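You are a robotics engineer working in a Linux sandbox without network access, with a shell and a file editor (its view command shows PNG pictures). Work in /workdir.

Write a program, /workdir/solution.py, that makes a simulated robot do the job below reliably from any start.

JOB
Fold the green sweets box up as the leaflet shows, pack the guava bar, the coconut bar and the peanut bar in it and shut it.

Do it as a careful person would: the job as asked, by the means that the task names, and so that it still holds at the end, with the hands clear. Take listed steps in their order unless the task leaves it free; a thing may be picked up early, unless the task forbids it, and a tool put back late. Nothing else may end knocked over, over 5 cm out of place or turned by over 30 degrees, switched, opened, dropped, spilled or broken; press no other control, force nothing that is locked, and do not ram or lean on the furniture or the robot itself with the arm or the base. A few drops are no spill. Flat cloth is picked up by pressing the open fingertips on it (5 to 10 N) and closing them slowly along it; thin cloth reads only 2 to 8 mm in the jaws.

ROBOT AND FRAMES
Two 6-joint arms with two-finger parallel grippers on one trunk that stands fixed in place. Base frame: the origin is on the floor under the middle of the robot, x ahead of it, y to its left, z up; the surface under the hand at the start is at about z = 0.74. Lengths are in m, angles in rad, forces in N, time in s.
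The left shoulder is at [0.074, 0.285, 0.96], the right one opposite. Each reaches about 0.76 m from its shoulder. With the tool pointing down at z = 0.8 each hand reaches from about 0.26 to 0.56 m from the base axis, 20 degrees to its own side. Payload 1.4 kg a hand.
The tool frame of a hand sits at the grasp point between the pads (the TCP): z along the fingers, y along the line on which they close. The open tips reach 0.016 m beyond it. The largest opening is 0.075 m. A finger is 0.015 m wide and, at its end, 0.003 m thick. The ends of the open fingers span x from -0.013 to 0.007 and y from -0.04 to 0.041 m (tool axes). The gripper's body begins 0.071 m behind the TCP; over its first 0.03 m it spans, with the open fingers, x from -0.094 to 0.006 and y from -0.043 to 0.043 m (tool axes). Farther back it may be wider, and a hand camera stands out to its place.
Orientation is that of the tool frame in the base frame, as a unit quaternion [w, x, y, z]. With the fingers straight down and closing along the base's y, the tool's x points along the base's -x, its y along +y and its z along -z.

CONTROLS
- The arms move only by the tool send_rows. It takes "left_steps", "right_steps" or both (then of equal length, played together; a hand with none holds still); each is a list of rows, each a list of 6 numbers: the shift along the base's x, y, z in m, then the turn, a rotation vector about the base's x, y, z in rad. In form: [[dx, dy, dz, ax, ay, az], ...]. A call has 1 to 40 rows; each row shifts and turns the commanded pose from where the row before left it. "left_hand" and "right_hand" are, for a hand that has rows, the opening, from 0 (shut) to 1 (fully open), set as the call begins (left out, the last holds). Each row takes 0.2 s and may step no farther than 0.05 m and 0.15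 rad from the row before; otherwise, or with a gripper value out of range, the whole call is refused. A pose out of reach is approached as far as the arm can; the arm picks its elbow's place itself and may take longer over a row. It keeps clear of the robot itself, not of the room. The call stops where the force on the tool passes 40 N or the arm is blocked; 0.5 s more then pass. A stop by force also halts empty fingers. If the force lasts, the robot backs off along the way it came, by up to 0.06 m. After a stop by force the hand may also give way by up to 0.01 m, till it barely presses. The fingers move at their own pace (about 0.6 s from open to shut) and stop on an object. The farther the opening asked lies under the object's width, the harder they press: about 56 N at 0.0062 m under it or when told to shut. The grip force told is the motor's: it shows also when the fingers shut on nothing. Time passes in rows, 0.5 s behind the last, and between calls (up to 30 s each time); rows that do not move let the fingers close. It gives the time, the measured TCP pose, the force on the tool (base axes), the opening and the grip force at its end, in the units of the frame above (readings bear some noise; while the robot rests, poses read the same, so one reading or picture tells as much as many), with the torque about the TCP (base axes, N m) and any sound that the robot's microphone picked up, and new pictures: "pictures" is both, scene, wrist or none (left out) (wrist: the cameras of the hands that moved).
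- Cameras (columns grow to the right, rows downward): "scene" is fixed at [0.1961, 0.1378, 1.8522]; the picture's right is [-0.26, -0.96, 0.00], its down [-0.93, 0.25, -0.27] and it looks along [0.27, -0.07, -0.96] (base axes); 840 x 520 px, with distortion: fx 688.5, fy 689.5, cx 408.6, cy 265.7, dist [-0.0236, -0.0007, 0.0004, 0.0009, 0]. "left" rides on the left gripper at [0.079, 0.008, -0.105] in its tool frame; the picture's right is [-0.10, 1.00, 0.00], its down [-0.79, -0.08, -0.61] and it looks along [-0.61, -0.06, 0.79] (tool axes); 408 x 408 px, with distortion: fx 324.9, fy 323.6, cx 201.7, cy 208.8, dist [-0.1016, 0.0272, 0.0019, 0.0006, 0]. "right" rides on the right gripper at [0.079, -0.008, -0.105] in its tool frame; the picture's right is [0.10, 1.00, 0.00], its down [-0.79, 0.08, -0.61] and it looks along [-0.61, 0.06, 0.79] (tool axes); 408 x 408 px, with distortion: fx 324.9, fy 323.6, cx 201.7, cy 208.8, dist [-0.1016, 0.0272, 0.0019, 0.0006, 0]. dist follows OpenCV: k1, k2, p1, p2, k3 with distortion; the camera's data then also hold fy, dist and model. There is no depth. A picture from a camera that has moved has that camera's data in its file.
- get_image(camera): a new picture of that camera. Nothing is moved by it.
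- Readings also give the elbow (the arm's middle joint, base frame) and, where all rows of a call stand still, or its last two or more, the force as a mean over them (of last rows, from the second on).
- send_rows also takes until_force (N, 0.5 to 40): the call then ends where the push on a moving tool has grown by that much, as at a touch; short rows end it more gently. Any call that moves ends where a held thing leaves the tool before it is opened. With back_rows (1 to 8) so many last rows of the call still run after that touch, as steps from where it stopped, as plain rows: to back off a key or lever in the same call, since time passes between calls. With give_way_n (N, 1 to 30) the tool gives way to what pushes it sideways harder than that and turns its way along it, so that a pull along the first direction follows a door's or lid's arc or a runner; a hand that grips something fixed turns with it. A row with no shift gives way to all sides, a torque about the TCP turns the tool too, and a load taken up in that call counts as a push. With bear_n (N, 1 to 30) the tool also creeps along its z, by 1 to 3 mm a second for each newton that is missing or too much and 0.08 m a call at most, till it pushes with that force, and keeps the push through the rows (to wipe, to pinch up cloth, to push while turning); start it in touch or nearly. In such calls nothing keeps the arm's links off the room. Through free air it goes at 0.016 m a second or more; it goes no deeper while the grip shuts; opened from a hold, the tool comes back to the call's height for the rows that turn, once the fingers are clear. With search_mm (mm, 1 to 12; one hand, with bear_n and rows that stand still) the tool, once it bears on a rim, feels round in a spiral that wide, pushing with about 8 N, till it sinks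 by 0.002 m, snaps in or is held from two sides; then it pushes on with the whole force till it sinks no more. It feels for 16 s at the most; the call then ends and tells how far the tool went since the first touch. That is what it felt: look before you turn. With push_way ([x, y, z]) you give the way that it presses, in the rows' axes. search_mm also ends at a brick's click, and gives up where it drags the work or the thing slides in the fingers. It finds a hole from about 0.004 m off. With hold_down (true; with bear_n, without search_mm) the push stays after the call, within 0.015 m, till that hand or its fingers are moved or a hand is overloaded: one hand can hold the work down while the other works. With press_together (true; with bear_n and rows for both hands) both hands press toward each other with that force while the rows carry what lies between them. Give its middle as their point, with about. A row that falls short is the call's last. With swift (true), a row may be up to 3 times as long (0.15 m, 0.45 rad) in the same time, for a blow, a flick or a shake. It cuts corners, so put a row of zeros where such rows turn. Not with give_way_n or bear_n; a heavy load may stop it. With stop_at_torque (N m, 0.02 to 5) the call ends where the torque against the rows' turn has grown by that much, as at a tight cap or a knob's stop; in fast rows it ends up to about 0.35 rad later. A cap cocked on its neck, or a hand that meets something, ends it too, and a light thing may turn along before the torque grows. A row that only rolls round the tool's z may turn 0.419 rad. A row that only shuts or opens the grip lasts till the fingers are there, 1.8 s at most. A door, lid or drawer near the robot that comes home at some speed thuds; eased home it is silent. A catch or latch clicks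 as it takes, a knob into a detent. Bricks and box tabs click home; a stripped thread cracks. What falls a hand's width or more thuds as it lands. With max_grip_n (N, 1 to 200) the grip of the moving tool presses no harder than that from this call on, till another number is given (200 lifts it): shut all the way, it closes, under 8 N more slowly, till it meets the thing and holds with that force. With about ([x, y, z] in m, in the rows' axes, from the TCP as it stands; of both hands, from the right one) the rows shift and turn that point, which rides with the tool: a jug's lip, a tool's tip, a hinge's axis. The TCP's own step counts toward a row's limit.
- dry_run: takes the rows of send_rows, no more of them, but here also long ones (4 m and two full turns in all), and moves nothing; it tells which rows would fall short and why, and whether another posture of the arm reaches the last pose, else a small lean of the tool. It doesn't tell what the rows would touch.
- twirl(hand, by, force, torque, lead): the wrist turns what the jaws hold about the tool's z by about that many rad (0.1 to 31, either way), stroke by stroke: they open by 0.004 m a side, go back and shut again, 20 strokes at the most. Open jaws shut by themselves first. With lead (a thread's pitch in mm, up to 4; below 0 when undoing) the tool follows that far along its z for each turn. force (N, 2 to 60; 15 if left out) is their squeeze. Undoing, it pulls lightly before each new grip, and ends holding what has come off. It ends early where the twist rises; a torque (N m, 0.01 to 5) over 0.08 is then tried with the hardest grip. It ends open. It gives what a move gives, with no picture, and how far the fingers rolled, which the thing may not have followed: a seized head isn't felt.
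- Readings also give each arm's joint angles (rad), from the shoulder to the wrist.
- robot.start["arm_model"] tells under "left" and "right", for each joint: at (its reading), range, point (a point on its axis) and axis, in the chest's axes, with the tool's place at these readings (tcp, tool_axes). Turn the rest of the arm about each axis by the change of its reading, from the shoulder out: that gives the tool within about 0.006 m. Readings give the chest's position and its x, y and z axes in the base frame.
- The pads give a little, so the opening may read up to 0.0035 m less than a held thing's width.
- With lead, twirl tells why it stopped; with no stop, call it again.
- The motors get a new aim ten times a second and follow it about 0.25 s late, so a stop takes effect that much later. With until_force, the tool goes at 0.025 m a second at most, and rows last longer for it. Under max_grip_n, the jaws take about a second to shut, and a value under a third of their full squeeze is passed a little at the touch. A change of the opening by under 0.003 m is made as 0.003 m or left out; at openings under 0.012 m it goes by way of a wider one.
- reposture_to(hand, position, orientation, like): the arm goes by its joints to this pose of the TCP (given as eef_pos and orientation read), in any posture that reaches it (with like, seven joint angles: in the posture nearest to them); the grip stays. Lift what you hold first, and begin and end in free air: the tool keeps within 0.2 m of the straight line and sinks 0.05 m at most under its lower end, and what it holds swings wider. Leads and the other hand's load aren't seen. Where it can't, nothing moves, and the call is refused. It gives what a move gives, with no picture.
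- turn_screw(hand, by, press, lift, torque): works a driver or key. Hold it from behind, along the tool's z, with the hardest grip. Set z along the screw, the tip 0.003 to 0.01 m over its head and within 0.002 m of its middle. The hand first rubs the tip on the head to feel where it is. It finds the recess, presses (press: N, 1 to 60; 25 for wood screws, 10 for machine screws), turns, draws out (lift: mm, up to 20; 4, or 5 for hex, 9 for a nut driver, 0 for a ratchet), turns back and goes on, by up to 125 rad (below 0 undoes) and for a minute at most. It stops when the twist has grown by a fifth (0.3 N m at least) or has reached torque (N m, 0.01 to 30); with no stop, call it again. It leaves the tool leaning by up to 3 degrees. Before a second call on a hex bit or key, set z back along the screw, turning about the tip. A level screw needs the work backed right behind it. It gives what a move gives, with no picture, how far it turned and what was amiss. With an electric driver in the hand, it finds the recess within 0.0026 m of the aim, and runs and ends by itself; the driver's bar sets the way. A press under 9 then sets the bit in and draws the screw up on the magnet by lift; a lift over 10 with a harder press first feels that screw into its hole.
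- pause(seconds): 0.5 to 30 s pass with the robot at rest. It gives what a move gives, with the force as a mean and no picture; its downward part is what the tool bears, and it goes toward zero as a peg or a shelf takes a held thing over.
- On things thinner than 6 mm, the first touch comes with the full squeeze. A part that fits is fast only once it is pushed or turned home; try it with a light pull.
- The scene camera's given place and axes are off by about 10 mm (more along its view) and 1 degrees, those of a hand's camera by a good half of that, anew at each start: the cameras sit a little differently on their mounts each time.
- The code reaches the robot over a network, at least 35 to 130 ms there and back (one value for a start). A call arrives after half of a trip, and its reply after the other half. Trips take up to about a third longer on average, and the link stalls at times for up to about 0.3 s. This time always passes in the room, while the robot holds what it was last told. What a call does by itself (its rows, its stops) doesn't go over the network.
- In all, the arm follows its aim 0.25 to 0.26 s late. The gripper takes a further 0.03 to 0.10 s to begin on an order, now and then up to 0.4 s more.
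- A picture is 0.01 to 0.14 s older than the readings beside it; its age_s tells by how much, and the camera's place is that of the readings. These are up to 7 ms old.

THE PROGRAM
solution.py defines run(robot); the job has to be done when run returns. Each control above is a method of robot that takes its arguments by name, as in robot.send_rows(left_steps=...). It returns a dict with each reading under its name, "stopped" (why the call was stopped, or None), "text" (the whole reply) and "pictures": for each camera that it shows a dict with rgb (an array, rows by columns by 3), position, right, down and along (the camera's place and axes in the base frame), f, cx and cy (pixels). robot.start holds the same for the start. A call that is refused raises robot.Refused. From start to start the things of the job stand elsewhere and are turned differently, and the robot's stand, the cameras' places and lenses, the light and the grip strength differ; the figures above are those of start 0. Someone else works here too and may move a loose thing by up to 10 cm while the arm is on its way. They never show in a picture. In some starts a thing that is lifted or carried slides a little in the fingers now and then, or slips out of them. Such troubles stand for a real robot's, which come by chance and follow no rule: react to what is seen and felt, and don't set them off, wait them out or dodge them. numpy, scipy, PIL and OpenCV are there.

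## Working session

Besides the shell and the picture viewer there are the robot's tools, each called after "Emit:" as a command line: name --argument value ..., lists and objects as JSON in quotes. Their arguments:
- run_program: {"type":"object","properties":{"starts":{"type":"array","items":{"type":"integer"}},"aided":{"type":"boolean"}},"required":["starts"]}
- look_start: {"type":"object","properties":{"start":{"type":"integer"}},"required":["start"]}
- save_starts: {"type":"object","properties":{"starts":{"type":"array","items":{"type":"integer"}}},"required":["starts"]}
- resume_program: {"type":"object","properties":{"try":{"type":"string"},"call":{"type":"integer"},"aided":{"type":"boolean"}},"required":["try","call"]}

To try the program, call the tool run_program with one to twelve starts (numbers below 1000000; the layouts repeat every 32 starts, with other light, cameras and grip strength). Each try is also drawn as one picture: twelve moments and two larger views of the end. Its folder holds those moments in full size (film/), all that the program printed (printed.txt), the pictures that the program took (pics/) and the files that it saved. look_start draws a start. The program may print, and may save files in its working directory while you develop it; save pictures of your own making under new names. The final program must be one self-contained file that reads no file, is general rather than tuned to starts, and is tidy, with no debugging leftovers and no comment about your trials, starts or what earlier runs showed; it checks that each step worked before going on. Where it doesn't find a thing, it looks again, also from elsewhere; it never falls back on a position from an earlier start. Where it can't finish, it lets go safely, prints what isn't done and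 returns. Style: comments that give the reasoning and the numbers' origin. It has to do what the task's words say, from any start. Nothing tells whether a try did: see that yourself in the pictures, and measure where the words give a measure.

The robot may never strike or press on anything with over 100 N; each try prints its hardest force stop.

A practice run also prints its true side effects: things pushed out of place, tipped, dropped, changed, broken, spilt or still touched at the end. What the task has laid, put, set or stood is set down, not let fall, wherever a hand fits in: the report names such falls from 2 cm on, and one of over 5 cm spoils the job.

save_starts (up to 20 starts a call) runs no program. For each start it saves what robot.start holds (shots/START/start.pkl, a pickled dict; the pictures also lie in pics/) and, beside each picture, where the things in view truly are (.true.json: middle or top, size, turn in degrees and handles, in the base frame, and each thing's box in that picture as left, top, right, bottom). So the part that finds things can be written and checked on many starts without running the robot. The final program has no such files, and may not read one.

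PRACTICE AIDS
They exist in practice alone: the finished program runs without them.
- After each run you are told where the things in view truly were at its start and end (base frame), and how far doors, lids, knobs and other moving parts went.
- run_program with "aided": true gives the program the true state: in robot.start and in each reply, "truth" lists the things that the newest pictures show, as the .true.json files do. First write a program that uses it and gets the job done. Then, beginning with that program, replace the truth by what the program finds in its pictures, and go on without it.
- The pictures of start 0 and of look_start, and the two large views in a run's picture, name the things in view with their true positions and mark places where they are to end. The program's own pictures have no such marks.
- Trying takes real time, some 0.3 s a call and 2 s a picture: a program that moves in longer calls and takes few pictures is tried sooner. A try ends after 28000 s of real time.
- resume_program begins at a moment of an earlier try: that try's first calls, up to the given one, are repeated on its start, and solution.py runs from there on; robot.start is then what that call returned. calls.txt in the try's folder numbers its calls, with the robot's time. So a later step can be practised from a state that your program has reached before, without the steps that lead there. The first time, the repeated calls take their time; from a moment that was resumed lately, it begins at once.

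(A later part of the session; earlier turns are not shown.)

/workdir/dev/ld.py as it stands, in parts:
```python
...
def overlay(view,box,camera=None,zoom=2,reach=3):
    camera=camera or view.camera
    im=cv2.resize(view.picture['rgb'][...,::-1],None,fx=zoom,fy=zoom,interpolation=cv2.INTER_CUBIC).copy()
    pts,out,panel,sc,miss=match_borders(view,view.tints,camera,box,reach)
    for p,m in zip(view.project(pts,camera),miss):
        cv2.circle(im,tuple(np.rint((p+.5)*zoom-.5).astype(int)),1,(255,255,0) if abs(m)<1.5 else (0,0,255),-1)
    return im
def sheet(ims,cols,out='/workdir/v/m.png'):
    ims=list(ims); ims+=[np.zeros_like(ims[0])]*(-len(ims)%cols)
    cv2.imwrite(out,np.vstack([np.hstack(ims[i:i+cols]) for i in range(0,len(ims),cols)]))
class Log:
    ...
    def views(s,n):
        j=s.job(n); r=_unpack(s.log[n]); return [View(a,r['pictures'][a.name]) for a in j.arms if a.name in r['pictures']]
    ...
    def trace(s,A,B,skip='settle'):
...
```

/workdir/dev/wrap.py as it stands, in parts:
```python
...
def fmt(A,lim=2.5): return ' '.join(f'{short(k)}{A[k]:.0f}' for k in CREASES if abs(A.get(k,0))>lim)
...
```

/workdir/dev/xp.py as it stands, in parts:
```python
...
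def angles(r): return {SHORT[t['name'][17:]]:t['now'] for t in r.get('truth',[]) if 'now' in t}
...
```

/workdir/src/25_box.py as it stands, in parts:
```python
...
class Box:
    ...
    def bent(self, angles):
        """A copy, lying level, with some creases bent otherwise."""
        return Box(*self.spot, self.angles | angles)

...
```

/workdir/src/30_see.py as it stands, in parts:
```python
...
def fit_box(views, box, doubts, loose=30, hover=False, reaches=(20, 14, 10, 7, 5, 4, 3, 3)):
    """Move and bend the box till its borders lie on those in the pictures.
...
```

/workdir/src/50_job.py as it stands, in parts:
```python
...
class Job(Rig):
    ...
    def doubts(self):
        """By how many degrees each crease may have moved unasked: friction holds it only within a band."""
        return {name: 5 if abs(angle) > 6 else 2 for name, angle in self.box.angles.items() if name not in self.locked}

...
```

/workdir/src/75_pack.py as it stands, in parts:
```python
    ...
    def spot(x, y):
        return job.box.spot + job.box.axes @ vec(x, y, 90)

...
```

```bash
cd /workdir; dev/x <<'E'
L=Log('064_start45')
L.trace(226,248)
print(L.log[246]['stopped'],len(L.log[246]['call']['left_steps']))
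L=Log('064_start58')
L.trace(226,248)
E
```

```text
226 settle:10 L -108,11,105 g -106,12,107 F -1,-1,-1 w45 box 412,-18,-90,0,0  
227 pinch:5 L -92,36,45 g -92,34,42 F -2,-3,1 w45  
230 settle:10 L -91,36,43 g -92,34,42 F 0,1,-0 w45  
231 pinch:7 L -90,36,43 g -92,34,42 F -1,-1,2 w2 LBE73  
232 pinch_back_ear:7 L -91,22,34 g -92,20,30 F 2,2,-0 w2 B89  
233 press:2 L -91,18,30 g -92,20,30 F 2,4,5 w2  
234 roll_over:10 R 223,-10,41 g 225,-8,40 F 1,0,1 w0  
235 roll_over:10 R 224,-11,39 g 225,-8,40 F 1,1,-1 w0  
238 settle:10 R 225,-7,41 g 225,-8,40 F 2,1,-2 w0  
239 roll_over:11 R 132,-6,100 g 135,-8,94 F 2,3,-0 w0 RO63  
240 roll_over:14 R 147,-5,82 g 150,-4,79 F -1,-2,-0 w58 RO67 box 411,-16,-91,1,0  
241 roll_over:15 R 80,-9,92 g 82,-5,88 F 3,-2,2 w58 RO90 RT31 RI14 LBE76 box 408,-13,-94,0,0  
242 roll_over:22 R 67,-10,61 g 65,-8,60 F 2,-2,3 w58 RT91 RI11  
243 roll_over:23 R 62,-6,46 g 63,-8,43 F 1,-1,3 w50 RT98 RI24  
244 roll_over:24 R 61,-3,37 g 64,-8,29 F 2,-2,4 w42 RFE95 RI37  
245 fold_side:15 R 65,3,20 g 72,-3,10 F -1,-2,3 w36 RI52  
246 fold_side:17 R 78,6,22 g 79,-3,12 F 0,1,-1 w9 RFE90 RT74 RI107 box 411,-15,-92,1,0 STOP 
247 release:2 L -92,20,32 g -90,22,34 F 0,-1,0 w16  
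248 draw_back:3 L -101,-14,79 g -100,-10,83 F 1,2,-1 w16  
stopped in row 5 (left hand): the force on the tool passed its limit at 40 N (the readings are from after the stop); the commanded pose is now the measured one 5
227 settle:10 L -92,32,40 g -92,33,42 F 0,1,2 w45 box 414,-27,-91,0,0  
228 pinch:7 L -93,30,39 g -92,33,42 F -0,-1,0 w2 LBE73 box 415,-25,-91,1,0  
229 pinch_back_ear:7 L -94,19,29 g -92,20,31 F 1,0,0 w2 B88  
230 press:2 L -93,14,25 g -92,20,31 F 2,3,5 w2  
231 roll_over:10 R 225,-7,40 g 225,-8,40 F -1,-1,0 w0  
232 roll_over:10 R 224,-9,40 g 225,-8,40 F 0,-1,1 w0  
233 roll_over:11 R 132,-8,98 g 135,-8,94 F 1,2,-1 w0 RO64  
234 roll_over:14 R 147,-7,79 g 150,-4,79 F 0,-2,0 w58 RO68  
235 roll_over:15 R 80,-14,87 g 82,-5,88 F 4,-3,2 w58 RO90 RT36 RI14 LBE77 box 408,-20,-96,1,0  
236 roll_over:22 R 69,-14,56 g 65,-8,60 F 1,-2,1 w58 RT98 RI10  
237 roll_over:23 R 59,-9,44 g 63,-8,43 F -0,-1,3 w51 RI22  
238 roll_over:24 R 61,-6,34 g 64,-8,29 F 1,-1,2 w42 RI38  
239 fold_side:15 R 66,-0,18 g 72,-3,10 F -0,-2,4 w36 RFE94 RI54  
240 fold_side:17 R 77,2,19 g 79,-3,12 F -2,3,-3 w9 RFE90 RT76 RI104 box 411,-19,-94,1,0  
241 press:2 L -90,19,29 g -86,22,31 F 0,-2,1 w2  
242 fold_side:22 R 78,3,19 g 79,-3,12 F 0,1,2 w9 box 411,-21,-94,1,0  
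243 fold_side:25 R 80,1,17 g 79,-3,12 F 1,1,7 w9  
244 fold_side:25 R 80,0,16 g 79,-3,12 F -1,1,13 w10 RT81 RI100  click, click
245 fold_side:26 R 79,3,18 g 79,-3,12 F 1,-1,3 w10  
246 fold_side:33 R 77,2,18 g 79,-3,12 F -1,1,0 w36  
247 fold_side:34 R 78,-42,91 g 80,-42,90 F -0,2,-0 w36  
248 press:2  
```

Emit:
run_program --starts '[64,66,68,69,70,71]' --aided true

```text
start 64: the program ran to its end; ended at 1210 s after 538 calls; force stops 0; side effects: none; picture: runs/065_start64/film.png
truly, at the start (base frame, m): green sweets box middle [0.427, -0.183, 0.741], turned -154.0 degrees; guava bar middle [0.351, 0.144, 0.748], turned 18.0 degrees; green sweets box inside top [0.429, -0.187, 0.743], turned -154.0 degrees; coconut bar middle [0.343, -0.395, 0.748], turned 85.0 degrees; peanut bar middle [0.501, 0.091, 0.748], turned 39.0 degrees; green sweets box right wall top middle [0.293, -0.25, 0.741], turned to 0.0 degrees (shut 90.0, open 0.0); green sweets box right inner wall middle [0.262, -0.265, 0.741], turned to 0.0 degrees (shut 90.0, open 0.0); green sweets box right outer wall middle [0.324, -0.234, 0.741], turned to -0.0 degrees (shut 90.0, open 0.0); green sweets box right back ear middle [0.372, -0.307, 0.741], turned to 0.0 degrees (shut 90.0, open 0.0); green sweets box right front ear middle [0.295, -0.152, 0.741], turned to -0.0 degrees (shut 90.0, open 0.0); green sweets box right lid wing middle [0.42, -0.382, 0.741], turned to 0.0 degrees (shut 90.0, open 0.0); green sweets box back wall middle [0.466, -0.262, 0.741], turned to -0.0 degrees (shut 90.0, open 0.0); green sweets box front wall middle [0.388, -0.105, 0.741], turned to 0.0 degrees (shut 90.0, open 0.0); green sweets box lid middle [0.505, -0.339, 0.741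], turned to -0.0 degrees (shut 90.0, open 0.0); green sweets box left front ear middle [0.482, -0.059, 0.741], turned to -0.0 degrees (shut 90.0, open 0.0); green sweets box left back ear middle [0.56, -0.214, 0.741], turned to 0.0 degrees (shut 90.0, open 0.0)
truly, at the end (base frame, m): green sweets box right wall top middle [0.411, -0.098, 0.805], turned to 81.1 degrees (shut 90.0, open 0.0); green sweets box left wall top middle [0.415, 0.063, 0.805], turned to 81.1 degrees (shut 90.0, open 0.0); green sweets box right outer wall middle [0.411, -0.101, 0.773], turned to 89.6 degrees (shut 90.0, open 0.0); green sweets box right lid wing middle [0.412, -0.09, 0.779], turned to 89.1 degrees (shut 90.0, open 0.0); green sweets box right inner wall middle [0.411, -0.094, 0.775], turned to 98.2 degrees (shut 90.0, open 0.0); green sweets box left outer wall middle [0.415, 0.066, 0.773], turned to 89.6 degrees (shut 90.0, open 0.0); green sweets box left lid wing middle [0.416, 0.055, 0.779], turned to 89.1 degrees (shut 90.0, open 0.0); green sweets box left inner wall middle [0.415, 0.059, 0.775], turned to 98.2 degrees (shut 90.0, open 0.0); green sweets box lid middle [0.413, -0.017, 0.802], turned to 91.4 degrees (shut 90.0, open 0.0); green sweets box front wall middle [0.356, -0.016, 0.773], turned to 89.3 degrees (shut 90.0, open 0.0); green sweets box tuck flap middle [0.359, -0.016, 0.772], turned to 88.2 degrees (shut 90.0, open 0.0); green sweets box back wall middle [0.469, -0.019, 0.773], turned to 91.0 degrees (shut 90.0, open 0.0)
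truly, parts that move: green sweets box right wall top turns from 90 (shut) to 0 (open) degrees: 0 at the start, 0 to 99.1 on the way, 81.1 at the end; green sweets box right inner wall turns from 90 (shut) to 0 (open) degrees: 0 at the start, 0 to 111.3 on the way, 98.2 at the end; green sweets box right outer wall turns from 90 (shut) to 0 (open) degrees: -0 at the start, -0.1 to 90.4 on the way, 89.6 at the end; green sweets box right back ear turns from 90 (shut) to 0 (open) degrees: 0 at the start, -14 to 158.7 on the way, 89.5 at the end; green sweets box right front ear turns from 90 (shut) to 0 (open) degrees: -0 at the start, -42.3 to 172 on the way, 89.6 at the end; green sweets box right lid wing turns from 90 (shut) to 0 (open) degrees: 0 at the start, -1.4 to 166.3 on the way, 89.1 at the end; green sweets box back wall turns from 90 (shut) to 0 (open) degrees: -0 at the start, -0.1 to 142.9 on the way, 91 at the end; green sweets box front wall turns from 90 (shut) to 0 (open) degrees: 0 at the start, -0.1 to 152 on the way, 89.3 at the end
troubles 1 | The box is folded, packed and shut.

start 66: the program ran to its end; ended at 1267 s after 553 calls; force stops 1, the hardest at 40 N; side effects: none; picture: runs/065_start66/film.png
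truly, at the start (base frame, m): green sweets box middle [0.416, -0.102, 0.741], turned 175.0 degrees; guava bar middle [0.298, 0.108, 0.748], turned 88.0 degrees; green sweets box inside top [0.416, -0.106, 0.743], turned 175.0 degrees; coconut bar middle [0.376, -0.434, 0.748], turned -35.0 degrees; peanut bar middle [0.405, 0.198, 0.748], turned -57.0 degrees; green sweets box right back ear middle [0.304, -0.179, 0.741], turned to 0.0 degrees (shut 90.0, open 0.0); green sweets box right front ear middle [0.32, -0.006, 0.741], turned to -0.0 degrees (shut 90.0, open 0.0); green sweets box back wall middle [0.408, -0.19, 0.741], turned to -0.0 degrees (shut 90.0, open 0.0); green sweets box right lid wing middle [0.306, -0.267, 0.741], turned to 0.0 degrees (shut 90.0, open 0.0); green sweets box lid middle [0.401, -0.276, 0.741], turned to -0.0 degrees (shut 90.0, open 0.0); green sweets box right outer wall middle [0.302, -0.091, 0.741], turned to -0.0 degrees (shut 90.0, open 0.0); green sweets box right wall top middle [0.267, -0.088, 0.741], turned to 0.0 degrees (shut 90.0, open 0.0); green sweets box right inner wall middle [0.233, -0.085, 0.741], turned to 0.0 degrees (shut 90.0, open 0.0); green sweets box front wall middle [0.424, -0.015, 0.741], turned to 0.0 degrees (shut 90.0, open 0.0); green sweets box left back ear middle [0.513, -0.198, 0.741], turned to 0.0 degrees (shut 90.0, open 0.0); green sweets box tuck flap middle [0.393, -0.358, 0.741], turned to -0.0 degrees (shut 90.0, open 0.0)
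truly, at the end (base frame, m): green sweets box right wall top middle [0.368, -0.129, 0.805], turned to 81.3 degrees (shut 90.0, open 0.0); green sweets box left wall top middle [0.368, 0.031, 0.805], turned to 80.4 degrees (shut 90.0, open 0.0); green sweets box right outer wall middle [0.368, -0.133, 0.773], turned to 89.6 degrees (shut 90.0, open 0.0); green sweets box right lid wing middle [0.369, -0.122, 0.779], turned to 89.1 degrees (shut 90.0, open 0.0); green sweets box right inner wall middle [0.368, -0.126, 0.775], turned to 97.9 degrees (shut 90.0, open 0.0); green sweets box left outer wall middle [0.368, 0.034, 0.773], turned to 89.6 degrees (shut 90.0, open 0.0); green sweets box left lid wing middle [0.369, 0.023, 0.779], turned to 89.1 degrees (shut 90.0, open 0.0); green sweets box left inner wall middle [0.368, 0.027, 0.775], turned to 98.9 degrees (shut 90.0, open 0.0); green sweets box lid middle [0.368, -0.049, 0.802], turned to 91.5 degrees (shut 90.0, open 0.0); green sweets box front wall middle [0.311, -0.049, 0.773], turned to 89.5 degrees (shut 90.0, open 0.0); green sweets box tuck flap middle [0.314, -0.049, 0.772], turned to 88.1 degrees (shut 90.0, open 0.0); green sweets box back wall middle [0.424, -0.049, 0.773], turned to 90.9 degrees (shut 90.0, open 0.0); leaflet middle [0.67, 0.273, 0.873], turned -104.0 degrees
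truly, parts that move: green sweets box right back ear turns from 90 (shut) to 0 (open) degrees: 0 at the start, -22.8 to 159.3 on the way, 89.5 at the end; green sweets box right front ear turns from 90 (shut) to 0 (open) degrees: -0 at the start, -29.1 to 168.9 on the way, 89.5 at the end; green sweets box back wall turns from 90 (shut) to 0 (open) degrees: -0 at the start, -0.2 to 146.3 on the way, 90.9 at the end; green sweets box right lid wing turns from 90 (shut) to 0 (open) degrees: 0 at the start, -1.4 to 167.5 on the way, 89.1 at the end; green sweets box lid turns from 90 (shut) to 0 (open) degrees: -0 at the start, -14.8 to 91.5 on the way, 91.5 at the end; green sweets box right outer wall turns from 90 (shut) to 0 (open) degrees: -0 at the start, -0.4 to 90.4 on the way, 89.6 at the end; green sweets box right wall top turns from 90 (shut) to 0 (open) degrees: 0 at the start, -0.3 to 99.2 on the way, 81.3 at the end; green sweets box right inner wall turns from 90 (shut) to 0 (open) degrees: 0 at the start, -0.2 to 111.3 on the way, 97.9 at the end
troubles 1 | The box is folded, packed and shut.

start 68: the program ran to its end; ended at 1176 s after 533 calls; force stops 0; side effects: none; picture: runs/065_start68/film.png
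truly, at the start (base frame, m): green sweets box middle [0.328, -0.016, 0.741], turned -141.0 degrees; guava bar middle [0.332, 0.271, 0.748], turned 27.0 degrees; green sweets box inside top [0.331, -0.019, 0.743], turned -141.0 degrees; coconut bar middle [0.363, -0.376, 0.748], turned 83.0 degrees; peanut bar middle [0.575, 0.133, 0.748], turned 167.0 degrees; green sweets box left front ear middle [0.356, 0.117, 0.741], turned to -0.0 degrees (shut 90.0, open 0.0); green sweets box right lid wing middle [0.363, -0.212, 0.741], turned to 0.0 degrees (shut 90.0, open 0.0); green sweets box right back ear middle [0.301, -0.149, 0.741], turned to 0.0 degrees (shut 90.0, open 0.0); green sweets box front wall middle [0.274, 0.052, 0.741], turned to 0.0 degrees (shut 90.0, open 0.0); green sweets box lid middle [0.437, -0.152, 0.741], turned to -0.0 degrees (shut 90.0, open 0.0); green sweets box back wall middle [0.384, -0.085, 0.741], turned to -0.0 degrees (shut 90.0, open 0.0); green sweets box left outer wall middle [0.418, 0.056, 0.741], turned to -0.0 degrees (shut 90.0, open 0.0); green sweets box left wall top middle [0.445, 0.077, 0.741], turned to 0.0 degrees (shut 90.0, open 0.0); green sweets box tuck flap middle [0.489, -0.217, 0.741], turned to -0.0 degrees (shut 90.0, open 0.0); green sweets box right outer wall middle [0.239, -0.088, 0.741], turned to -0.0 degrees (shut 90.0, open 0.0); green sweets box left inner wall middle [0.472, 0.099, 0.741], turned to 0.0 degrees (shut 90.0, open 0.0)
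truly, at the end (base frame, m): green sweets box middle [0.397, -0.014, 0.741], turned -91.0 degrees; green sweets box right wall top middle [0.395, -0.095, 0.805], turned to 81.1 degrees (shut 90.0, open 0.0); green sweets box left wall top middle [0.399, 0.066, 0.805], turned to 80.2 degrees (shut 90.0, open 0.0); green sweets box right outer wall middle [0.395, -0.098, 0.773], turned to 89.6 degrees (shut 90.0, open 0.0); green sweets box right lid wing middle [0.397, -0.087, 0.779], turned to 89.1 degrees (shut 90.0, open 0.0); green sweets box right inner wall middle [0.395, -0.091, 0.775], turned to 98.2 degrees (shut 90.0, open 0.0); green sweets box left outer wall middle [0.399, 0.069, 0.773], turned to 89.6 degrees (shut 90.0, open 0.0); green sweets box left lid wing middle [0.4, 0.058, 0.779], turned to 89.1 degrees (shut 90.0, open 0.0); green sweets box left inner wall middle [0.399, 0.062, 0.775], turned to 99.0 degrees (shut 90.0, open 0.0); green sweets box lid middle [0.398, -0.015, 0.802], turned to 91.4 degrees (shut 90.0, open 0.0); green sweets box front wall middle [0.34, -0.013, 0.773], turned to 89.3 degrees (shut 90.0, open 0.0); green sweets box tuck flap middle [0.343, -0.013, 0.772], turned to 88.2 degrees (shut 90.0, open 0.0); green sweets box back wall middle [0.453, -0.016, 0.773], turned to 91.0 degrees (shut 90.0, open 0.0)
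truly, parts that move: green sweets box left front ear turns from 90 (shut) to 0 (open) degrees: -0 at the start, -44.7 to 172 on the way, 89.5 at the end; green sweets box right lid wing turns from 90 (shut) to 0 (open) degrees: 0 at the start, -1.5 to 167.1 on the way, 89.1 at the end; green sweets box right back ear turns from 90 (shut) to 0 (open) degrees: 0 at the start, -21.8 to 161.8 on the way, 89.5 at the end; green sweets box front wall turns from 90 (shut) to 0 (open) degrees: 0 at the start, 0 to 152.6 on the way, 89.3 at the end; green sweets box lid turns from 90 (shut) to 0 (open) degrees: -0 at the start, -12.4 to 91.4 on the way, 91.4 at the end; green sweets box back wall turns from 90 (shut) to 0 (open) degrees: -0 at the start, -0.2 to 145.9 on the way, 91 at the end; green sweets box left outer wall turns from 90 (shut) to 0 (open) degrees: -0 at the start, -0.1 to 90.4 on the way, 89.6 at the end; green sweets box left wall top turns from 90 (shut) to 0 (open) degrees: 0 at the start, 0 to 99.4 on the way, 80.2 at the end
troubles 0 | The box is folded, packed and shut.

start 69: the program ran to its end; ended at 1095 s after 482 calls; force stops 0; side effects: none; picture: runs/065_start69/film.png
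truly, at the start (base frame, m): green sweets box middle [0.46, -0.021, 0.741], turned -104.0 degrees; guava bar middle [0.353, 0.367, 0.748], turned 133.0 degrees; green sweets box inside top [0.464, -0.022, 0.743], turned -104.0 degrees; coconut bar middle [0.392, -0.351, 0.748], turned 106.0 degrees; peanut bar middle [0.587, 0.345, 0.748], turned -29.0 degrees; green sweets box left front ear middle [0.402, 0.102, 0.741], turned to -0.0 degrees (shut 90.0, open 0.0); green sweets box left inner wall middle [0.505, 0.158, 0.741], turned to 0.0 degrees (shut 90.0, open 0.0); green sweets box left wall top middle [0.496, 0.124, 0.741], turned to 0.0 degrees (shut 90.0, open 0.0); green sweets box left outer wall middle [0.488, 0.091, 0.741], turned to -0.0 degrees (shut 90.0, open 0.0); green sweets box right front ear middle [0.35, -0.102, 0.741], turned to -0.0 degrees (shut 90.0, open 0.0); green sweets box front wall middle [0.375, 0.0, 0.741], turned to 0.0 degrees (shut 90.0, open 0.0); green sweets box right outer wall middle [0.432, -0.132, 0.741], turned to -0.0 degrees (shut 90.0, open 0.0); green sweets box right wall top middle [0.424, -0.166, 0.741], turned to 0.0 degrees (shut 90.0, open 0.0); green sweets box right inner wall middle [0.415, -0.199, 0.741], turned to 0.0 degrees (shut 90.0, open 0.0); green sweets box left back ear middle [0.57, 0.06, 0.741], turned to 0.0 degrees (shut 90.0, open 0.0); green sweets box back wall middle [0.546, -0.042, 0.741], turned to -0.0 degrees (shut 90.0, open 0.0)
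truly, at the end (base frame, m): green sweets box middle [0.416, -0.01, 0.741], turned -90.0 degrees; green sweets box right wall top middle [0.415, -0.09, 0.805], turned to 80.5 degrees (shut 90.0, open 0.0); green sweets box left wall top middle [0.416, 0.07, 0.805], turned to 80.7 degrees (shut 90.0, open 0.0); green sweets box right outer wall middle [0.415, -0.094, 0.773], turned to 89.6 degrees (shut 90.0, open 0.0); green sweets box right lid wing middle [0.417, -0.082, 0.779], turned to 89.1 degrees (shut 90.0, open 0.0); green sweets box right inner wall middle [0.415, -0.086, 0.775], turned to 98.8 degrees (shut 90.0, open 0.0); green sweets box left outer wall middle [0.416, 0.073, 0.773], turned to 89.6 degrees (shut 90.0, open 0.0); green sweets box left lid wing middle [0.417, 0.062, 0.779], turned to 89.1 degrees (shut 90.0, open 0.0); green sweets box left inner wall middle [0.416, 0.066, 0.775], turned to 98.6 degrees (shut 90.0, open 0.0); green sweets box lid middle [0.416, -0.01, 0.802], turned to 91.4 degrees (shut 90.0, open 0.0); green sweets box front wall middle [0.359, -0.01, 0.773], turned to 89.3 degrees (shut 90.0, open 0.0); green sweets box tuck flap middle [0.362, -0.01, 0.772], turned to 88.2 degrees (shut 90.0, open 0.0); green sweets box back wall middle [0.472, -0.01, 0.773], turned to 91.0 degrees (shut 90.0, open 0.0)
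truly, parts that move: green sweets box left front ear turns from 90 (shut) to 0 (open) degrees: -0 at the start, -53.3 to 172 on the way, 89.5 at the end; green sweets box left inner wall turns from 90 (shut) to 0 (open) degrees: 0 at the start, 0 to 111.6 on the way, 98.6 at the end; green sweets box left wall top turns from 90 (shut) to 0 (open) degrees: 0 at the start, 0 to 98.6 on the way, 80.7 at the end; green sweets box left outer wall turns from 90 (shut) to 0 (open) degrees: -0 at the start, -0.1 to 90.4 on the way, 89.6 at the end; green sweets box right front ear turns from 90 (shut) to 0 (open) degrees: -0 at the start, -53.3 to 172 on the way, 89.5 at the end; green sweets box front wall turns from 90 (shut) to 0 (open) degrees: 0 at the start, 0 to 155.1 on the way, 89.3 at the end; green sweets box right outer wall turns from 90 (shut) to 0 (open) degrees: -0 at the start, -0.1 to 90.4 on the way, 89.6 at the end; green sweets box right wall top turns from 90 (shut) to 0 (open) degrees: 0 at the start, 0 to 99.1 on the way, 80.5 at the end
troubles 0 | The box is folded, packed and shut.

start 70: the program ran to its end; ended at 1191 s after 520 calls; force stops 0; side effects: none; picture: runs/065_start70/film.png
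truly, at the start (base frame, m): green sweets box middle [0.502, 0.04, 0.741], turned 132.0 degrees; guava bar middle [0.508, 0.461, 0.748], turned 69.0 degrees; green sweets box inside top [0.499, 0.037, 0.743], turned 132.0 degrees; coconut bar middle [0.392, -0.285, 0.748], turned -115.0 degrees; peanut bar middle [0.405, 0.334, 0.748], turned 137.0 degrees; green sweets box right inner wall middle [0.378, 0.176, 0.741], turned to 0.0 degrees (shut 90.0, open 0.0); green sweets box tuck flap middle [0.312, -0.133, 0.741], turned to -0.0 degrees (shut 90.0, open 0.0); green sweets box right lid wing middle [0.309, -0.007, 0.741], turned to 0.0 degrees (shut 90.0, open 0.0); green sweets box right wall top middle [0.401, 0.151, 0.741], turned to 0.0 degrees (shut 90.0, open 0.0); green sweets box lid middle [0.373, -0.077, 0.741], turned to -0.0 degrees (shut 90.0, open 0.0); green sweets box right outer wall middle [0.425, 0.125, 0.741], turned to -0.0 degrees (shut 90.0, open 0.0); green sweets box right back ear middle [0.367, 0.059, 0.741], turned to 0.0 degrees (shut 90.0, open 0.0); green sweets box right front ear middle [0.495, 0.176, 0.741], turned to -0.0 degrees (shut 90.0, open 0.0); green sweets box back wall middle [0.437, -0.019, 0.741], turned to -0.0 degrees (shut 90.0, open 0.0); green sweets box left lid wing middle [0.437, -0.148, 0.741], turned to 0.0 degrees (shut 90.0, open 0.0); green sweets box left back ear middle [0.508, -0.096, 0.741], turned to 0.0 degrees (shut 90.0, open 0.0)
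truly, at the end (base frame, m): green sweets box middle [0.42, -0.011, 0.741], turned -89.0 degrees; green sweets box left wall top middle [0.419, 0.069, 0.805], turned to 80.2 degrees (shut 90.0, open 0.0); green sweets box right wall top middle [0.421, -0.091, 0.805], turned to 80.9 degrees (shut 90.0, open 0.0); green sweets box left outer wall middle [0.419, 0.073, 0.773], turned to 89.6 degrees (shut 90.0, open 0.0); green sweets box left lid wing middle [0.421, 0.061, 0.779], turned to 90.1 degrees (shut 90.0, open 0.0); green sweets box right outer wall middle [0.421, -0.094, 0.773], turned to 89.6 degrees (shut 90.0, open 0.0); green sweets box left inner wall middle [0.42, 0.066, 0.775], turned to 99.1 degrees (shut 90.0, open 0.0); green sweets box right lid wing middle [0.422, -0.083, 0.779], turned to 90.7 degrees (shut 90.0, open 0.0); green sweets box right inner wall middle [0.421, -0.087, 0.775], turned to 98.3 degrees (shut 90.0, open 0.0); green sweets box lid middle [0.421, -0.011, 0.802], turned to 91.4 degrees (shut 90.0, open 0.0); green sweets box front wall middle [0.363, -0.011, 0.773], turned to 89.4 degrees (shut 90.0, open 0.0); green sweets box tuck flap middle [0.366, -0.011, 0.772], turned to 88.1 degrees (shut 90.0, open 0.0); green sweets box back wall middle [0.476, -0.01, 0.773], turned to 91.0 degrees (shut 90.0, open 0.0)
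truly, parts that move: green sweets box right inner wall turns from 90 (shut) to 0 (open) degrees: 0 at the start, 0 to 111.1 on the way, 98.3 at the end; green sweets box tuck flap turns from 90 (shut) to 0 (open) degrees: -0 at the start, -0 to 114.8 on the way, 88.1 at the end; green sweets box right lid wing turns from 90 (shut) to 0 (open) degrees: 0 at the start, -1.4 to 166.8 on the way, 90.7 at the end; green sweets box right wall top turns from 90 (shut) to 0 (open) degrees: 0 at the start, -0.1 to 99 on the way, 80.9 at the end; green sweets box lid turns from 90 (shut) to 0 (open) degrees: -0 at the start, -11.7 to 91.4 on the way, 91.4 at the end; green sweets box right outer wall turns from 90 (shut) to 0 (open) degrees: -0 at the start, -0.1 to 90.4 on the way, 89.6 at the end; green sweets box right back ear turns from 90 (shut) to 0 (open) degrees: 0 at the start, -17.4 to 160.8 on the way, 89.5 at the end; green sweets box right front ear turns from 90 (shut) to 0 (open) degrees: -0 at the start, -30.9 to 172 on the way, 89.5 at the end
troubles 2 | The box is folded, packed and shut.

start 71: the program ran to its end; ended at 1334 s after 579 calls; force stops 0; side effects: none; picture: runs/065_start71/film.png
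truly, at the start (base frame, m): green sweets box middle [0.462, -0.012, 0.741], turned -175.0 degrees; guava bar middle [0.472, 0.413, 0.748], turned 133.0 degrees; green sweets box inside top [0.463, -0.016, 0.743], turned -175.0 degrees; coconut bar middle [0.419, -0.348, 0.748], turned -59.0 degrees; peanut bar middle [0.445, 0.235, 0.748], turned 89.0 degrees; green sweets box right back ear middle [0.366, -0.108, 0.741], turned to 0.0 degrees (shut 90.0, open 0.0); green sweets box right wall top middle [0.313, -0.025, 0.741], turned to -0.0 degrees (shut 90.0, open 0.0); green sweets box right inner wall middle [0.279, -0.028, 0.741], turned to -0.0 degrees (shut 90.0, open 0.0); green sweets box right outer wall middle [0.348, -0.022, 0.741], turned to -0.0 degrees (shut 90.0, open 0.0); green sweets box right lid wing middle [0.383, -0.194, 0.741], turned to 0.0 degrees (shut 90.0, open 0.0); green sweets box back wall middle [0.47, -0.1, 0.741], turned to -0.0 degrees (shut 90.0, open 0.0); green sweets box right front ear middle [0.35, 0.065, 0.741], turned to -0.0 degrees (shut 90.0, open 0.0); green sweets box lid middle [0.478, -0.186, 0.741], turned to -0.0 degrees (shut 90.0, open 0.0); green sweets box front wall middle [0.454, 0.076, 0.741], turned to 0.0 degrees (shut 90.0, open 0.0); green sweets box tuck flap middle [0.485, -0.268, 0.741], turned to -0.0 degrees (shut 90.0, open 0.0); green sweets box left back ear middle [0.575, -0.089, 0.741], turned to 0.0 degrees (shut 90.0, open 0.0)
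truly, at the end (base frame, m): green sweets box right wall top middle [0.394, -0.106, 0.805], turned to 81.1 degrees (shut 90.0, open 0.0); green sweets box left wall top middle [0.406, 0.054, 0.805], turned to 80.3 degrees (shut 90.0, open 0.0); green sweets box right outer wall middle [0.394, -0.109, 0.773], turned to 89.6 degrees (shut 90.0, open 0.0); green sweets box right lid wing middle [0.396, -0.098, 0.779], turned to 89.1 degrees (shut 90.0, open 0.0); green sweets box right inner wall middle [0.395, -0.102, 0.775], turned to 98.2 degrees (shut 90.0, open 0.0); green sweets box left outer wall middle [0.406, 0.057, 0.773], turned to 89.6 degrees (shut 90.0, open 0.0); green sweets box left lid wing middle [0.407, 0.046, 0.779], turned to 89.1 degrees (shut 90.0, open 0.0); green sweets box left inner wall middle [0.406, 0.05, 0.775], turned to 99.0 degrees (shut 90.0, open 0.0); green sweets box lid middle [0.401, -0.026, 0.802], turned to 91.5 degrees (shut 90.0, open 0.0); green sweets box front wall middle [0.343, -0.022, 0.773], turned to 89.4 degrees (shut 90.0, open 0.0); green sweets box tuck flap middle [0.346, -0.022, 0.772], turned to 88.1 degrees (shut 90.0, open 0.0); green sweets box back wall middle [0.456, -0.03, 0.773], turned to 90.9 degrees (shut 90.0, open 0.0)
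truly, parts that move: green sweets box right back ear turns from 90 (shut) to 0 (open) degrees: 0 at the start, -21.3 to 158.3 on the way, 89.5 at the end; green sweets box right wall top turns from 90 (shut) to 0 (open) degrees: -0 at the start, -0.1 to 99.1 on the way, 81.1 at the end; green sweets box right inner wall turns from 90 (shut) to 0 (open) degrees: -0 at the start, -0 to 105.3 on the way, 98.2 at the end; green sweets box right outer wall turns from 90 (shut) to 0 (open) degrees: -0 at the start, -0.1 to 90.4 on the way, 89.6 at the end; green sweets box right lid wing turns from 90 (shut) to 0 (open) degrees: 0 at the start, -0.7 to 166.1 on the way, 89.1 at the end; green sweets box back wall turns from 90 (shut) to 0 (open) degrees: -0 at the start, -0.1 to 145.8 on the way, 90.9 at the end; green sweets box right front ear turns from 90 (shut) to 0 (open) degrees: -0 at the start, -39.4 to 172 on the way, 89.5 at the end; green sweets box lid turns from 90 (shut) to 0 (open) degrees: -0 at the start, -13.6 to 91.5 on the way, 91.5 at the end
troubles 1 | The box is folded, packed and shut.
```

```bash
cd /workdir; mkdir -p bak; cp -r src bak/src_065; grep -h -B2 -A2 "Trouble" runs/065_start{64,66,70,71}/full.txt | cut -c1-200; echo; for s in 64 66 68 69 70 71; do echo $s $(grep -c "fold wing" runs/065_start$s/full.txt) $(grep -c "shut lid" runs/065_start$s/full.txt) $(grep -c "lift " runs/065_start$s/full.txt) $(grep -c "fold ears" runs/065_start$s/full.txt) $(grep -c "raise" runs/065_start$s/full.txt) $(grep -c "fold side" runs/065_start$s/full.txt) $(grep -c "set box" runs/065_start$s/full.txt) $(grep -c "lay blank" runs/065_start$s/full.txt) $(grep -c "STOP" runs/065_start$s/full.txt); done
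```

```text
368 parked c 361,-357,1
(401/67) pack coconut b 385 t913 406,-22,-92 d-1,-4,-0
Trouble on the way to pack the peanut bar: the peanut bar is not in the fingers.
399 STOP ease:2 stopped in row 1 (left hand): the held thing left the tool; the commanded pose is now the measured one
(435/59) pack peanut ba 407 t962 405,-22,-92 d-2,-4,-0
--
60 parked g 359,395,-0
63 STOP slide_blank:22 stopped in row 10 (left hand):  40 N 
Trouble on the way to lay the blank crosswise: a hand was stopped on its way.
(112/274) lay blank cros 77 t180 397,-58,177 d17,-3,-1
lay blank cros 81 t212 366,-39,-179 d18,-4,-1
--
14 bars g(500,456,66) c(380,-292,66) p(396,332,-42)
24 STOP carry:12 stopped in row 13 (right hand): the held thing left the tool; the commanded pose is now the measured one
Trouble on the way to move the coconut bar aside: a hand was stopped on its way.
Trouble on the way to move the coconut bar aside: the coconut bar is not where it was.
lay blank cros 58 t158 416,28,173 d-8,-5,-0
lay blank cros 62 t170 398,21,180 d-7,-4,-0
--
cal 14 t41 465,-0,-173 d3,12,2 13
14 bars g(456,424,-48) c(432,-340,-60) p(436,248,-90)
Trouble on the way to move the coconut bar aside: the coconut bar is not where it was.
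51 parked c 401,-425,0
66 parked p 383,319,-0

64 2 2 2 2 3 2 1 2 1
66 2 2 3 2 3 2 1 3 2
68 2 2 2 2 3 2 1 1 0
69 2 2 2 2 3 2 1 3 1
70 2 2 2 2 3 2 1 2 1
71 2 7 2 2 3 2 1 1 1
```

```bash
cd /workdir; tail -14 runs/065_start71/full.txt | cut -c1-200; grep -h STOP runs/065_start{66,69}/full.txt;  head -24 runs/065_start66/full.txt | cut -c1-200; dev/x <<'E'
L=Log('065_start66')
L.trace(60,66)
print(L.log[63]['stopped'])
E
```

```text
(435/62) pack coconut b 382 t917 401,-18,-93 d6,9,1
(444/68) pack peanut ba 404 t968 401,-18,-93 d6,9,1
fold wing in 438 t1029 401,-17,-93 d6,10,1 RW89
(469/60) fold wing in 467 t1084 405,-19,-94 d8,8,1 LW89
shut lid 481 t1116 408,-15,-93 d6,9,1 T45
502 STOP insist:9 stopped in row 1 (right hand): the held thing left the tool; the commanded pose is now the measured one
shut lid 516 t1175 408,-18,-93 d8,8,1 L91 T88
shut lid 528 t1207 407,-18,-93 d7,8,1 L100!92
shut lid 540 t1239 408,-18,-93 d8,8,1 L101!92
shut lid 556 t1273 408,-17,-93 d8,9,1 L100!92
shut lid 567 t1303 407,-18,-93 d7,8,1 L104!92 T79!88
shut lid 579 t1334 407,-17,-93 d7,9,1
The box is folded, packed and shut.
calls 579 t 1334.5
63 STOP slide_blank:22 stopped in row 10 (left hand):  40 N 
545 STOP insist:9 stopped in row 1 (right hand): the held thing left the tool; the commanded pose is now the measured one
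467 STOP insist:2 stopped in row 3 (right hand): the held thing left the tool; the commanded pose is now the measured one
cal 14 t42 434,-107,174 d18,-5,-1 11
14 bars g(316,104,84) c(384,-440,-36) p(420,196,-60)
W [ 350.  -40. -180.]
30 parked c 364,-500,-0
47 parked p 362,291,-0
60 parked g 359,395,-0
63 STOP slide_blank:22 stopped in row 10 (left hand):  40 N 
Trouble on the way to lay the blank crosswise: a hand was stopped on its way.
(112/274) lay blank cros 77 t180 397,-58,177 d17,-3,-1
lay blank cros 81 t212 366,-39,-179 d18,-4,-1
lay blank cros 85 t224 354,-40,-179 d18,-2,-1
cal 114 t339 353,-40,-179 d17,-2,-1 27
lift front's e 128 t377 350,-41,-178 d16,-1,-0 F10
lift front's e 139 t405 351,-54,-178 d17,-2,-1 F19
lift tuck's ed 154 t437 349,-50,-178 d15,-2,-1 T18
raise walls 183 t501 352,-70,-175 d17,-3,-1 F89 B82 RFE-14 RBE-8 LFE-14 LBE-8
set box straig 203 t562 384,-59,-91 d18,-3,-1
fold ears in 227 t620 386,-59,-90 d18,-3,-1 F77 B62 RFE96 RBE90
fold ears in 250 t683 386,-59,-90 d18,-3,-1 LFE97 LBE92
raise side 276 t735 386,-53,-89 d19,-1,-0 F89 B66 RO34
302 heard click, click
fold side wall 310 t799 387,-48,-90 d19,-2,-0 B89 RFE90 RO90 RT81 RI98 LBE74
raise side 335 t842 389,-53,-92 d19,-3,-0 LBE88 LO34 LT15!6
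361 heard click, click
60 park:10 L 125,-493,76 g 128,-491,73 F 0,0,-1 w68 box 416,-102,175,0,0  
61 slide_blank:20 L -15,-98,33 g -14,-98,32 F 0,1,1 w0 R -32,141,36 g -28,140,32 F -1,0,1 w0  
62 slide_blank:21 L -15,-99,2 g -15,-98,2 F -1,-1,9 w0 R -31,142,5 g -29,140,2 F -1,0,9 w0  
63 slide_blank:22 L 42,-156,3 g 95,-161,62 F -0,-1,0 w0 R 0,86,10 g 48,73,62 F 3,1,0 w0 box 380,-55,178,1,0 STOP 
64 ease:2  
65 release:2 R 0,87,9 g 0,86,10 F 2,-0,1 w14  
66 draw_back:3 R 2,97,65 g -0,98,68 F 1,-0,-1 w14  
stopped in row 10 (left hand): the force on the tool passed its limit at 40 N (the readings are from after the stop); the commanded pose is now the measured one
```

```bash
cd /workdir; dev/x <<'E'
L=Log('065_start71')
ims=[]
for n in (516,528):
    V=L.views(n); j=L.job(n,True); print(fmt(j.box.angles))
    for v in V: ims.append(overlay(v,j.box,zoom=2))
    for lid in (70,80,86,91,96,100,104):
        f=fit_box(V,j.box.bent({'lid':lid}),j.doubts()|{'lid':0.3},reaches=(6,4,3,3)); print(n,lid,'%.1f'%f.box.angles['lid'],f.score,f.seen,f.missing,f.box.spot.round(1))
sheet([i[100:700] for i in ims],2)
E
cat src/30_see.py | sed -n 60,189p
```

```text
F90 B90 L97 T83 RFE90 RBE90 RW87 RO90 RT90 RI90 LFE90 LBE90 LW86 LO90 LT90 LI90
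516 70 70.0 115 338 98 [407.6 -17.8 -92.7]
516 80 80.2 134 382 87 [407.9 -17.6 -92.6]
516 86 85.8 166 421 46 [406.9 -18.  -92.7]
516 91 91.0 204 460 49 [407.9 -17.9 -92.7]
516 96 96.0 201 462 44 [408.  -18.  -92.7]
516 100 100.0 202 463 44 [408.  -18.  -92.7]
516 104 104.0 202 475 51 [407.9 -18.  -92.7]
F90 B90 L100 T81 RFE90 RBE90 RW87 RO90 RT90 RI90 LFE90 LBE90 LW86 LO90 LT90 LI90
528 70 70.0 114 344 102 [407.1 -17.3 -92.7]
528 80 80.2 138 395 84 [407.2 -17.4 -92.6]
528 86 85.8 169 420 52 [406.5 -17.5 -92.7]
528 91 91.0 200 465 48 [407.4 -17.5 -92.7]
528 96 96.0 199 466 44 [407.4 -17.5 -92.7]
528 100 100.0 198 465 45 [407.5 -17.5 -92.7]
528 104 104.0 203 481 48 [407.5 -17.5 -92.6]
    points, out, panel = box.borders(camera[0])
    pixels = view.project(points, camera)
    across = view.project(points + out, camera) - pixels
    shown = (sample(tints, pixels[None] + unit(across) * vec(-3, 3)[:, None, None])[..., 3] > 0.99).all(0)
    points, out, panel, pixels, across = (part[shown] for part in (points, out, panel, pixels, across))
    if not shown.any():
        return points, out, panel, np.zeros(0), np.zeros(0)
    steps = np.arange(-reach - 3, reach + 3.1, 0.5)
    profiles = sample(tints, pixels[:, None] + unit(across)[:, None] * steps[:, None])
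    excess, share, _, shows = profiles.transpose(2, 0, 1)
    inside, outside = share[:, :-12], ndimage.minimum_filter1d(share, 5)[:, 10:-2]
    slope = -ndimage.gaussian_filter1d(excess, 1.2, axis=1, order=1)
    before, peak, after = slope[:, 5:-7], slope[:, 6:-6], slope[:, 7:-5]
    edge = ((inside > GREEN) & (outside < 0.6 * inside) & (shows[:, 12:] > 0.99)
            & (peak >= np.maximum(before, after)) & (peak > 0.002))
    score = np.where(edge, peak * np.exp(-2 * (steps[6:-6] / reach) ** 2), 0)
    best = np.arange(len(points)), score.argmax(1)
    fine = 0.25 * (before - after)[best] / ((before - 2 * peak + after)[best] - 1e-9)
    return points, out, panel, length(across), np.where(edge[best], steps[6:-6][best[1]] + fine, np.nan)


class Fit(NamedTuple):
    box: Box
    seen: int                       # points of its borders that the pictures show
    missing: int                    # and those that they should show but do not
    score: float                    # how much of the pictures' borders it explains, less what it makes up
    amiss: list                     # the panels whose borders are mostly missing
    covariance: np.ndarray          # of its shift and turn

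    def holds(self, share=0.7, count=100):
        return self.seen >= max(count, share * (self.seen + self.missing))


def fit_box(views, box, doubts, loose=30, hover=False, reaches=(20, 14, 10, 7, 5, 4, 3, 3)):
    """Move and bend the box till its borders lie on those in the pictures.

    It may be off by about `loose` mm, and each crease by its `doubts` in degrees. Play in the joints
    shifts each camera by about 1.5 mm and 0.3 degrees; with `hover` the box shifts and tilts instead.
    """
    box, cameras = box.bent({}), [view.camera for view in views]
    tints = [view.tints for view in views]
    spread = np.r_[(40, 40, 40, 0.1, 0.1, 0.2) if hover else (loose, loose, 1.5, 0.015, 0.015, loose / 150),
                   np.radians([doubts.get(name, 0) for name in CREASES]),
                   np.tile([1.5, 1.5, 1.5, 0.005, 0.005, 0.005], len(views)) * (not hover)] + 1e-6
    total = np.zeros(len(spread))
    for reach in reaches:
        turns, shifts = (part[1:] for part in box.panels())
        pivots = np.einsum("pij,pj->pi", turns, [PANELS[name][1] for name in CREASES]) + shifts
        hinges = np.einsum("pij,pj->pi", turns, [cross(PANELS[name][2], UP) for name in CREASES])
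        rows, misses, panels, patches = [], [], [], []
        for i, view in enumerate(views):
            points, out, panel, scale, miss = match_borders(view, tints[i], cameras[i], box, reach)
            row = np.zeros((len(points), len(spread)))
            row[:, :6] = np.hstack([out, cross(points - box.place, out)])
            row[:, 6:22] = (cross(hinges, points[:, None] - pivots) * out[:, None]).sum(2) * HANGS[panel]
            row[:, 22 + 6 * i:28 + 6 * i] = -np.hstack([out, cross(points - cameras[i][0], out)])
            rows.append(row * scale[:, None] * spread)
            misses.append(miss)
            panels.append(panel)
            patches.append(view.project(points, cameras[i]) // 6 @ (1, 100) + 1e4 * i)
        rows, misses = np.vstack(rows), np.concatenate(misses)
        found, seen = ~np.isnan(misses), np.abs(misses) < 1.5
        rows, misses = rows[found], misses[found]
        step = np.zeros(len(spread))
        for _ in range(3):
            # Neighbouring points err alike, so each counts as if it were 1.5 pixels off.
            weights = 1 / 1.5 ** 2 / (1 + ((misses - rows @ step) / (reach / 3)) ** 2)
            normal = rows.T * weights @ rows + np.eye(len(spread))
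            step = np.linalg.solve(normal, rows.T @ (weights * misses) - total)
        total += step
        step = step * spread
        box.place, box.axes = box.place + step[:3], turn(step[3:6]) @ box.axes
        box.angles = {name: box.angles[name] + change for name, change in zip(CREASES, np.degrees(step[6:22]))}
        cameras = [(place + move[:3], turn(move[3:]) @ axes)
                   for (place, axes), move in zip(cameras, step[22:].reshape(-1, 6))]
    # Borders that fall together in a picture must count once, so the score counts patches of six pixels.
    panels, patches = np.concatenate(panels), np.concatenate(patches)
    score = len(set(patches[seen])) - len(set(patches[~seen]) - set(patches[seen]))
    amiss = [name for number, name in enumerate(NAMES) if np.where(seen, -0.5, 1)[panels == number].sum() > 5]
    return Fit(box, seen.sum(), (~seen).sum(), score, amiss, (np.linalg.inv(normal) * np.outer(spread, spread))[:6, :6])


CELL = 4                            # mm; maps of the table reach from x = 0 to 900 and from y = -700 to 700
CELLS = np.mgrid[0:900:CELL, -700:700:CELL, 0:1].transpose(1, 2, 3, 0)[:, :, 0].astype(float)


def cell_of(points):
    """The map's row and column under points, as an index."""
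    cells = np.rint((points[..., :2] - CELLS[0, 0, :2]) / CELL).astype(int)
    return np.clip(cells[..., 0], 0, CELLS.shape[0] - 1), np.clip(cells[..., 1], 0, CELLS.shape[1] - 1)


def from_above(views, verdicts, height=0):
    """A map of what the views say, from -1 to 1, as if all that they show lay at this height.

    verdicts: for each view a picture of two layers, its verdict and whether it shows anything.
    """
    seen = np.array([sample(image, view.project(CELLS + UP * height)) for view, image in zip(views, verdicts)])
    return ((seen[..., 0] * seen[..., 1]).sum(0) / (seen[..., 1].sum(0) + 0.2)).astype(np.float32)


def verdict(view, what, least=-1):
    """Per pixel: how surely it shows this thing, from `least` to 1, and whether it shows anything.

    The numbers are the tints that lie midway between the thing's own and those of its surroundings.
    """
    _, green, blue, shows = view.tints.transpose(2, 0, 1)
    margins = {"card": [(green - GREEN) / 0.05],
               "table": [(0.08 - np.abs(green)) / 0.02, (0.028 - blue) / 0.01, (blue + 0.15) / 0.02],
               "guava": [(-0.18 - green) / 0.1, (blue + 0.12) / 0.05],
               "peanut": [(-0.27 - blue) / 0.1, (green + 0.25) / 0.05],
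               "coconut": [(blue - 0.028) / 0.02, (green + 0.1) / 0.05]}[what]
    return np.dstack([np.clip(np.min(margins, axis=0), least, 1), shows])


def search_box(views, box, yaws):
    """Of all places on the table and these turns, those at which the box's faces are seen green best."""
    points, verdicts = Box(0, 0, 0, box.angles).faces()[::2], [verdict(view, "card") for view in views]
    levels, rim = 16 * np.rint(points[:, 2] / 16), 80
    maps = {level: np.pad(from_above(views, verdicts, level), rim) for level in set(levels)}
    rows, columns = CELLS.shape[:2]
    best = -np.inf, box
    for yaw in yaws:
        cells = np.rint(points @ rot_z(yaw).T / CELL).astype(int) + rim
        score = sum(maps[level][i:i + rows, j:j + columns] for (i, j, _), level in zip(cells, levels))
        if score.max() > best[0]:
            best = score.max(), Box(*CELLS.reshape(-1, 3)[score.argmax(), :2], yaw, box.angles)
    return best[1]
```

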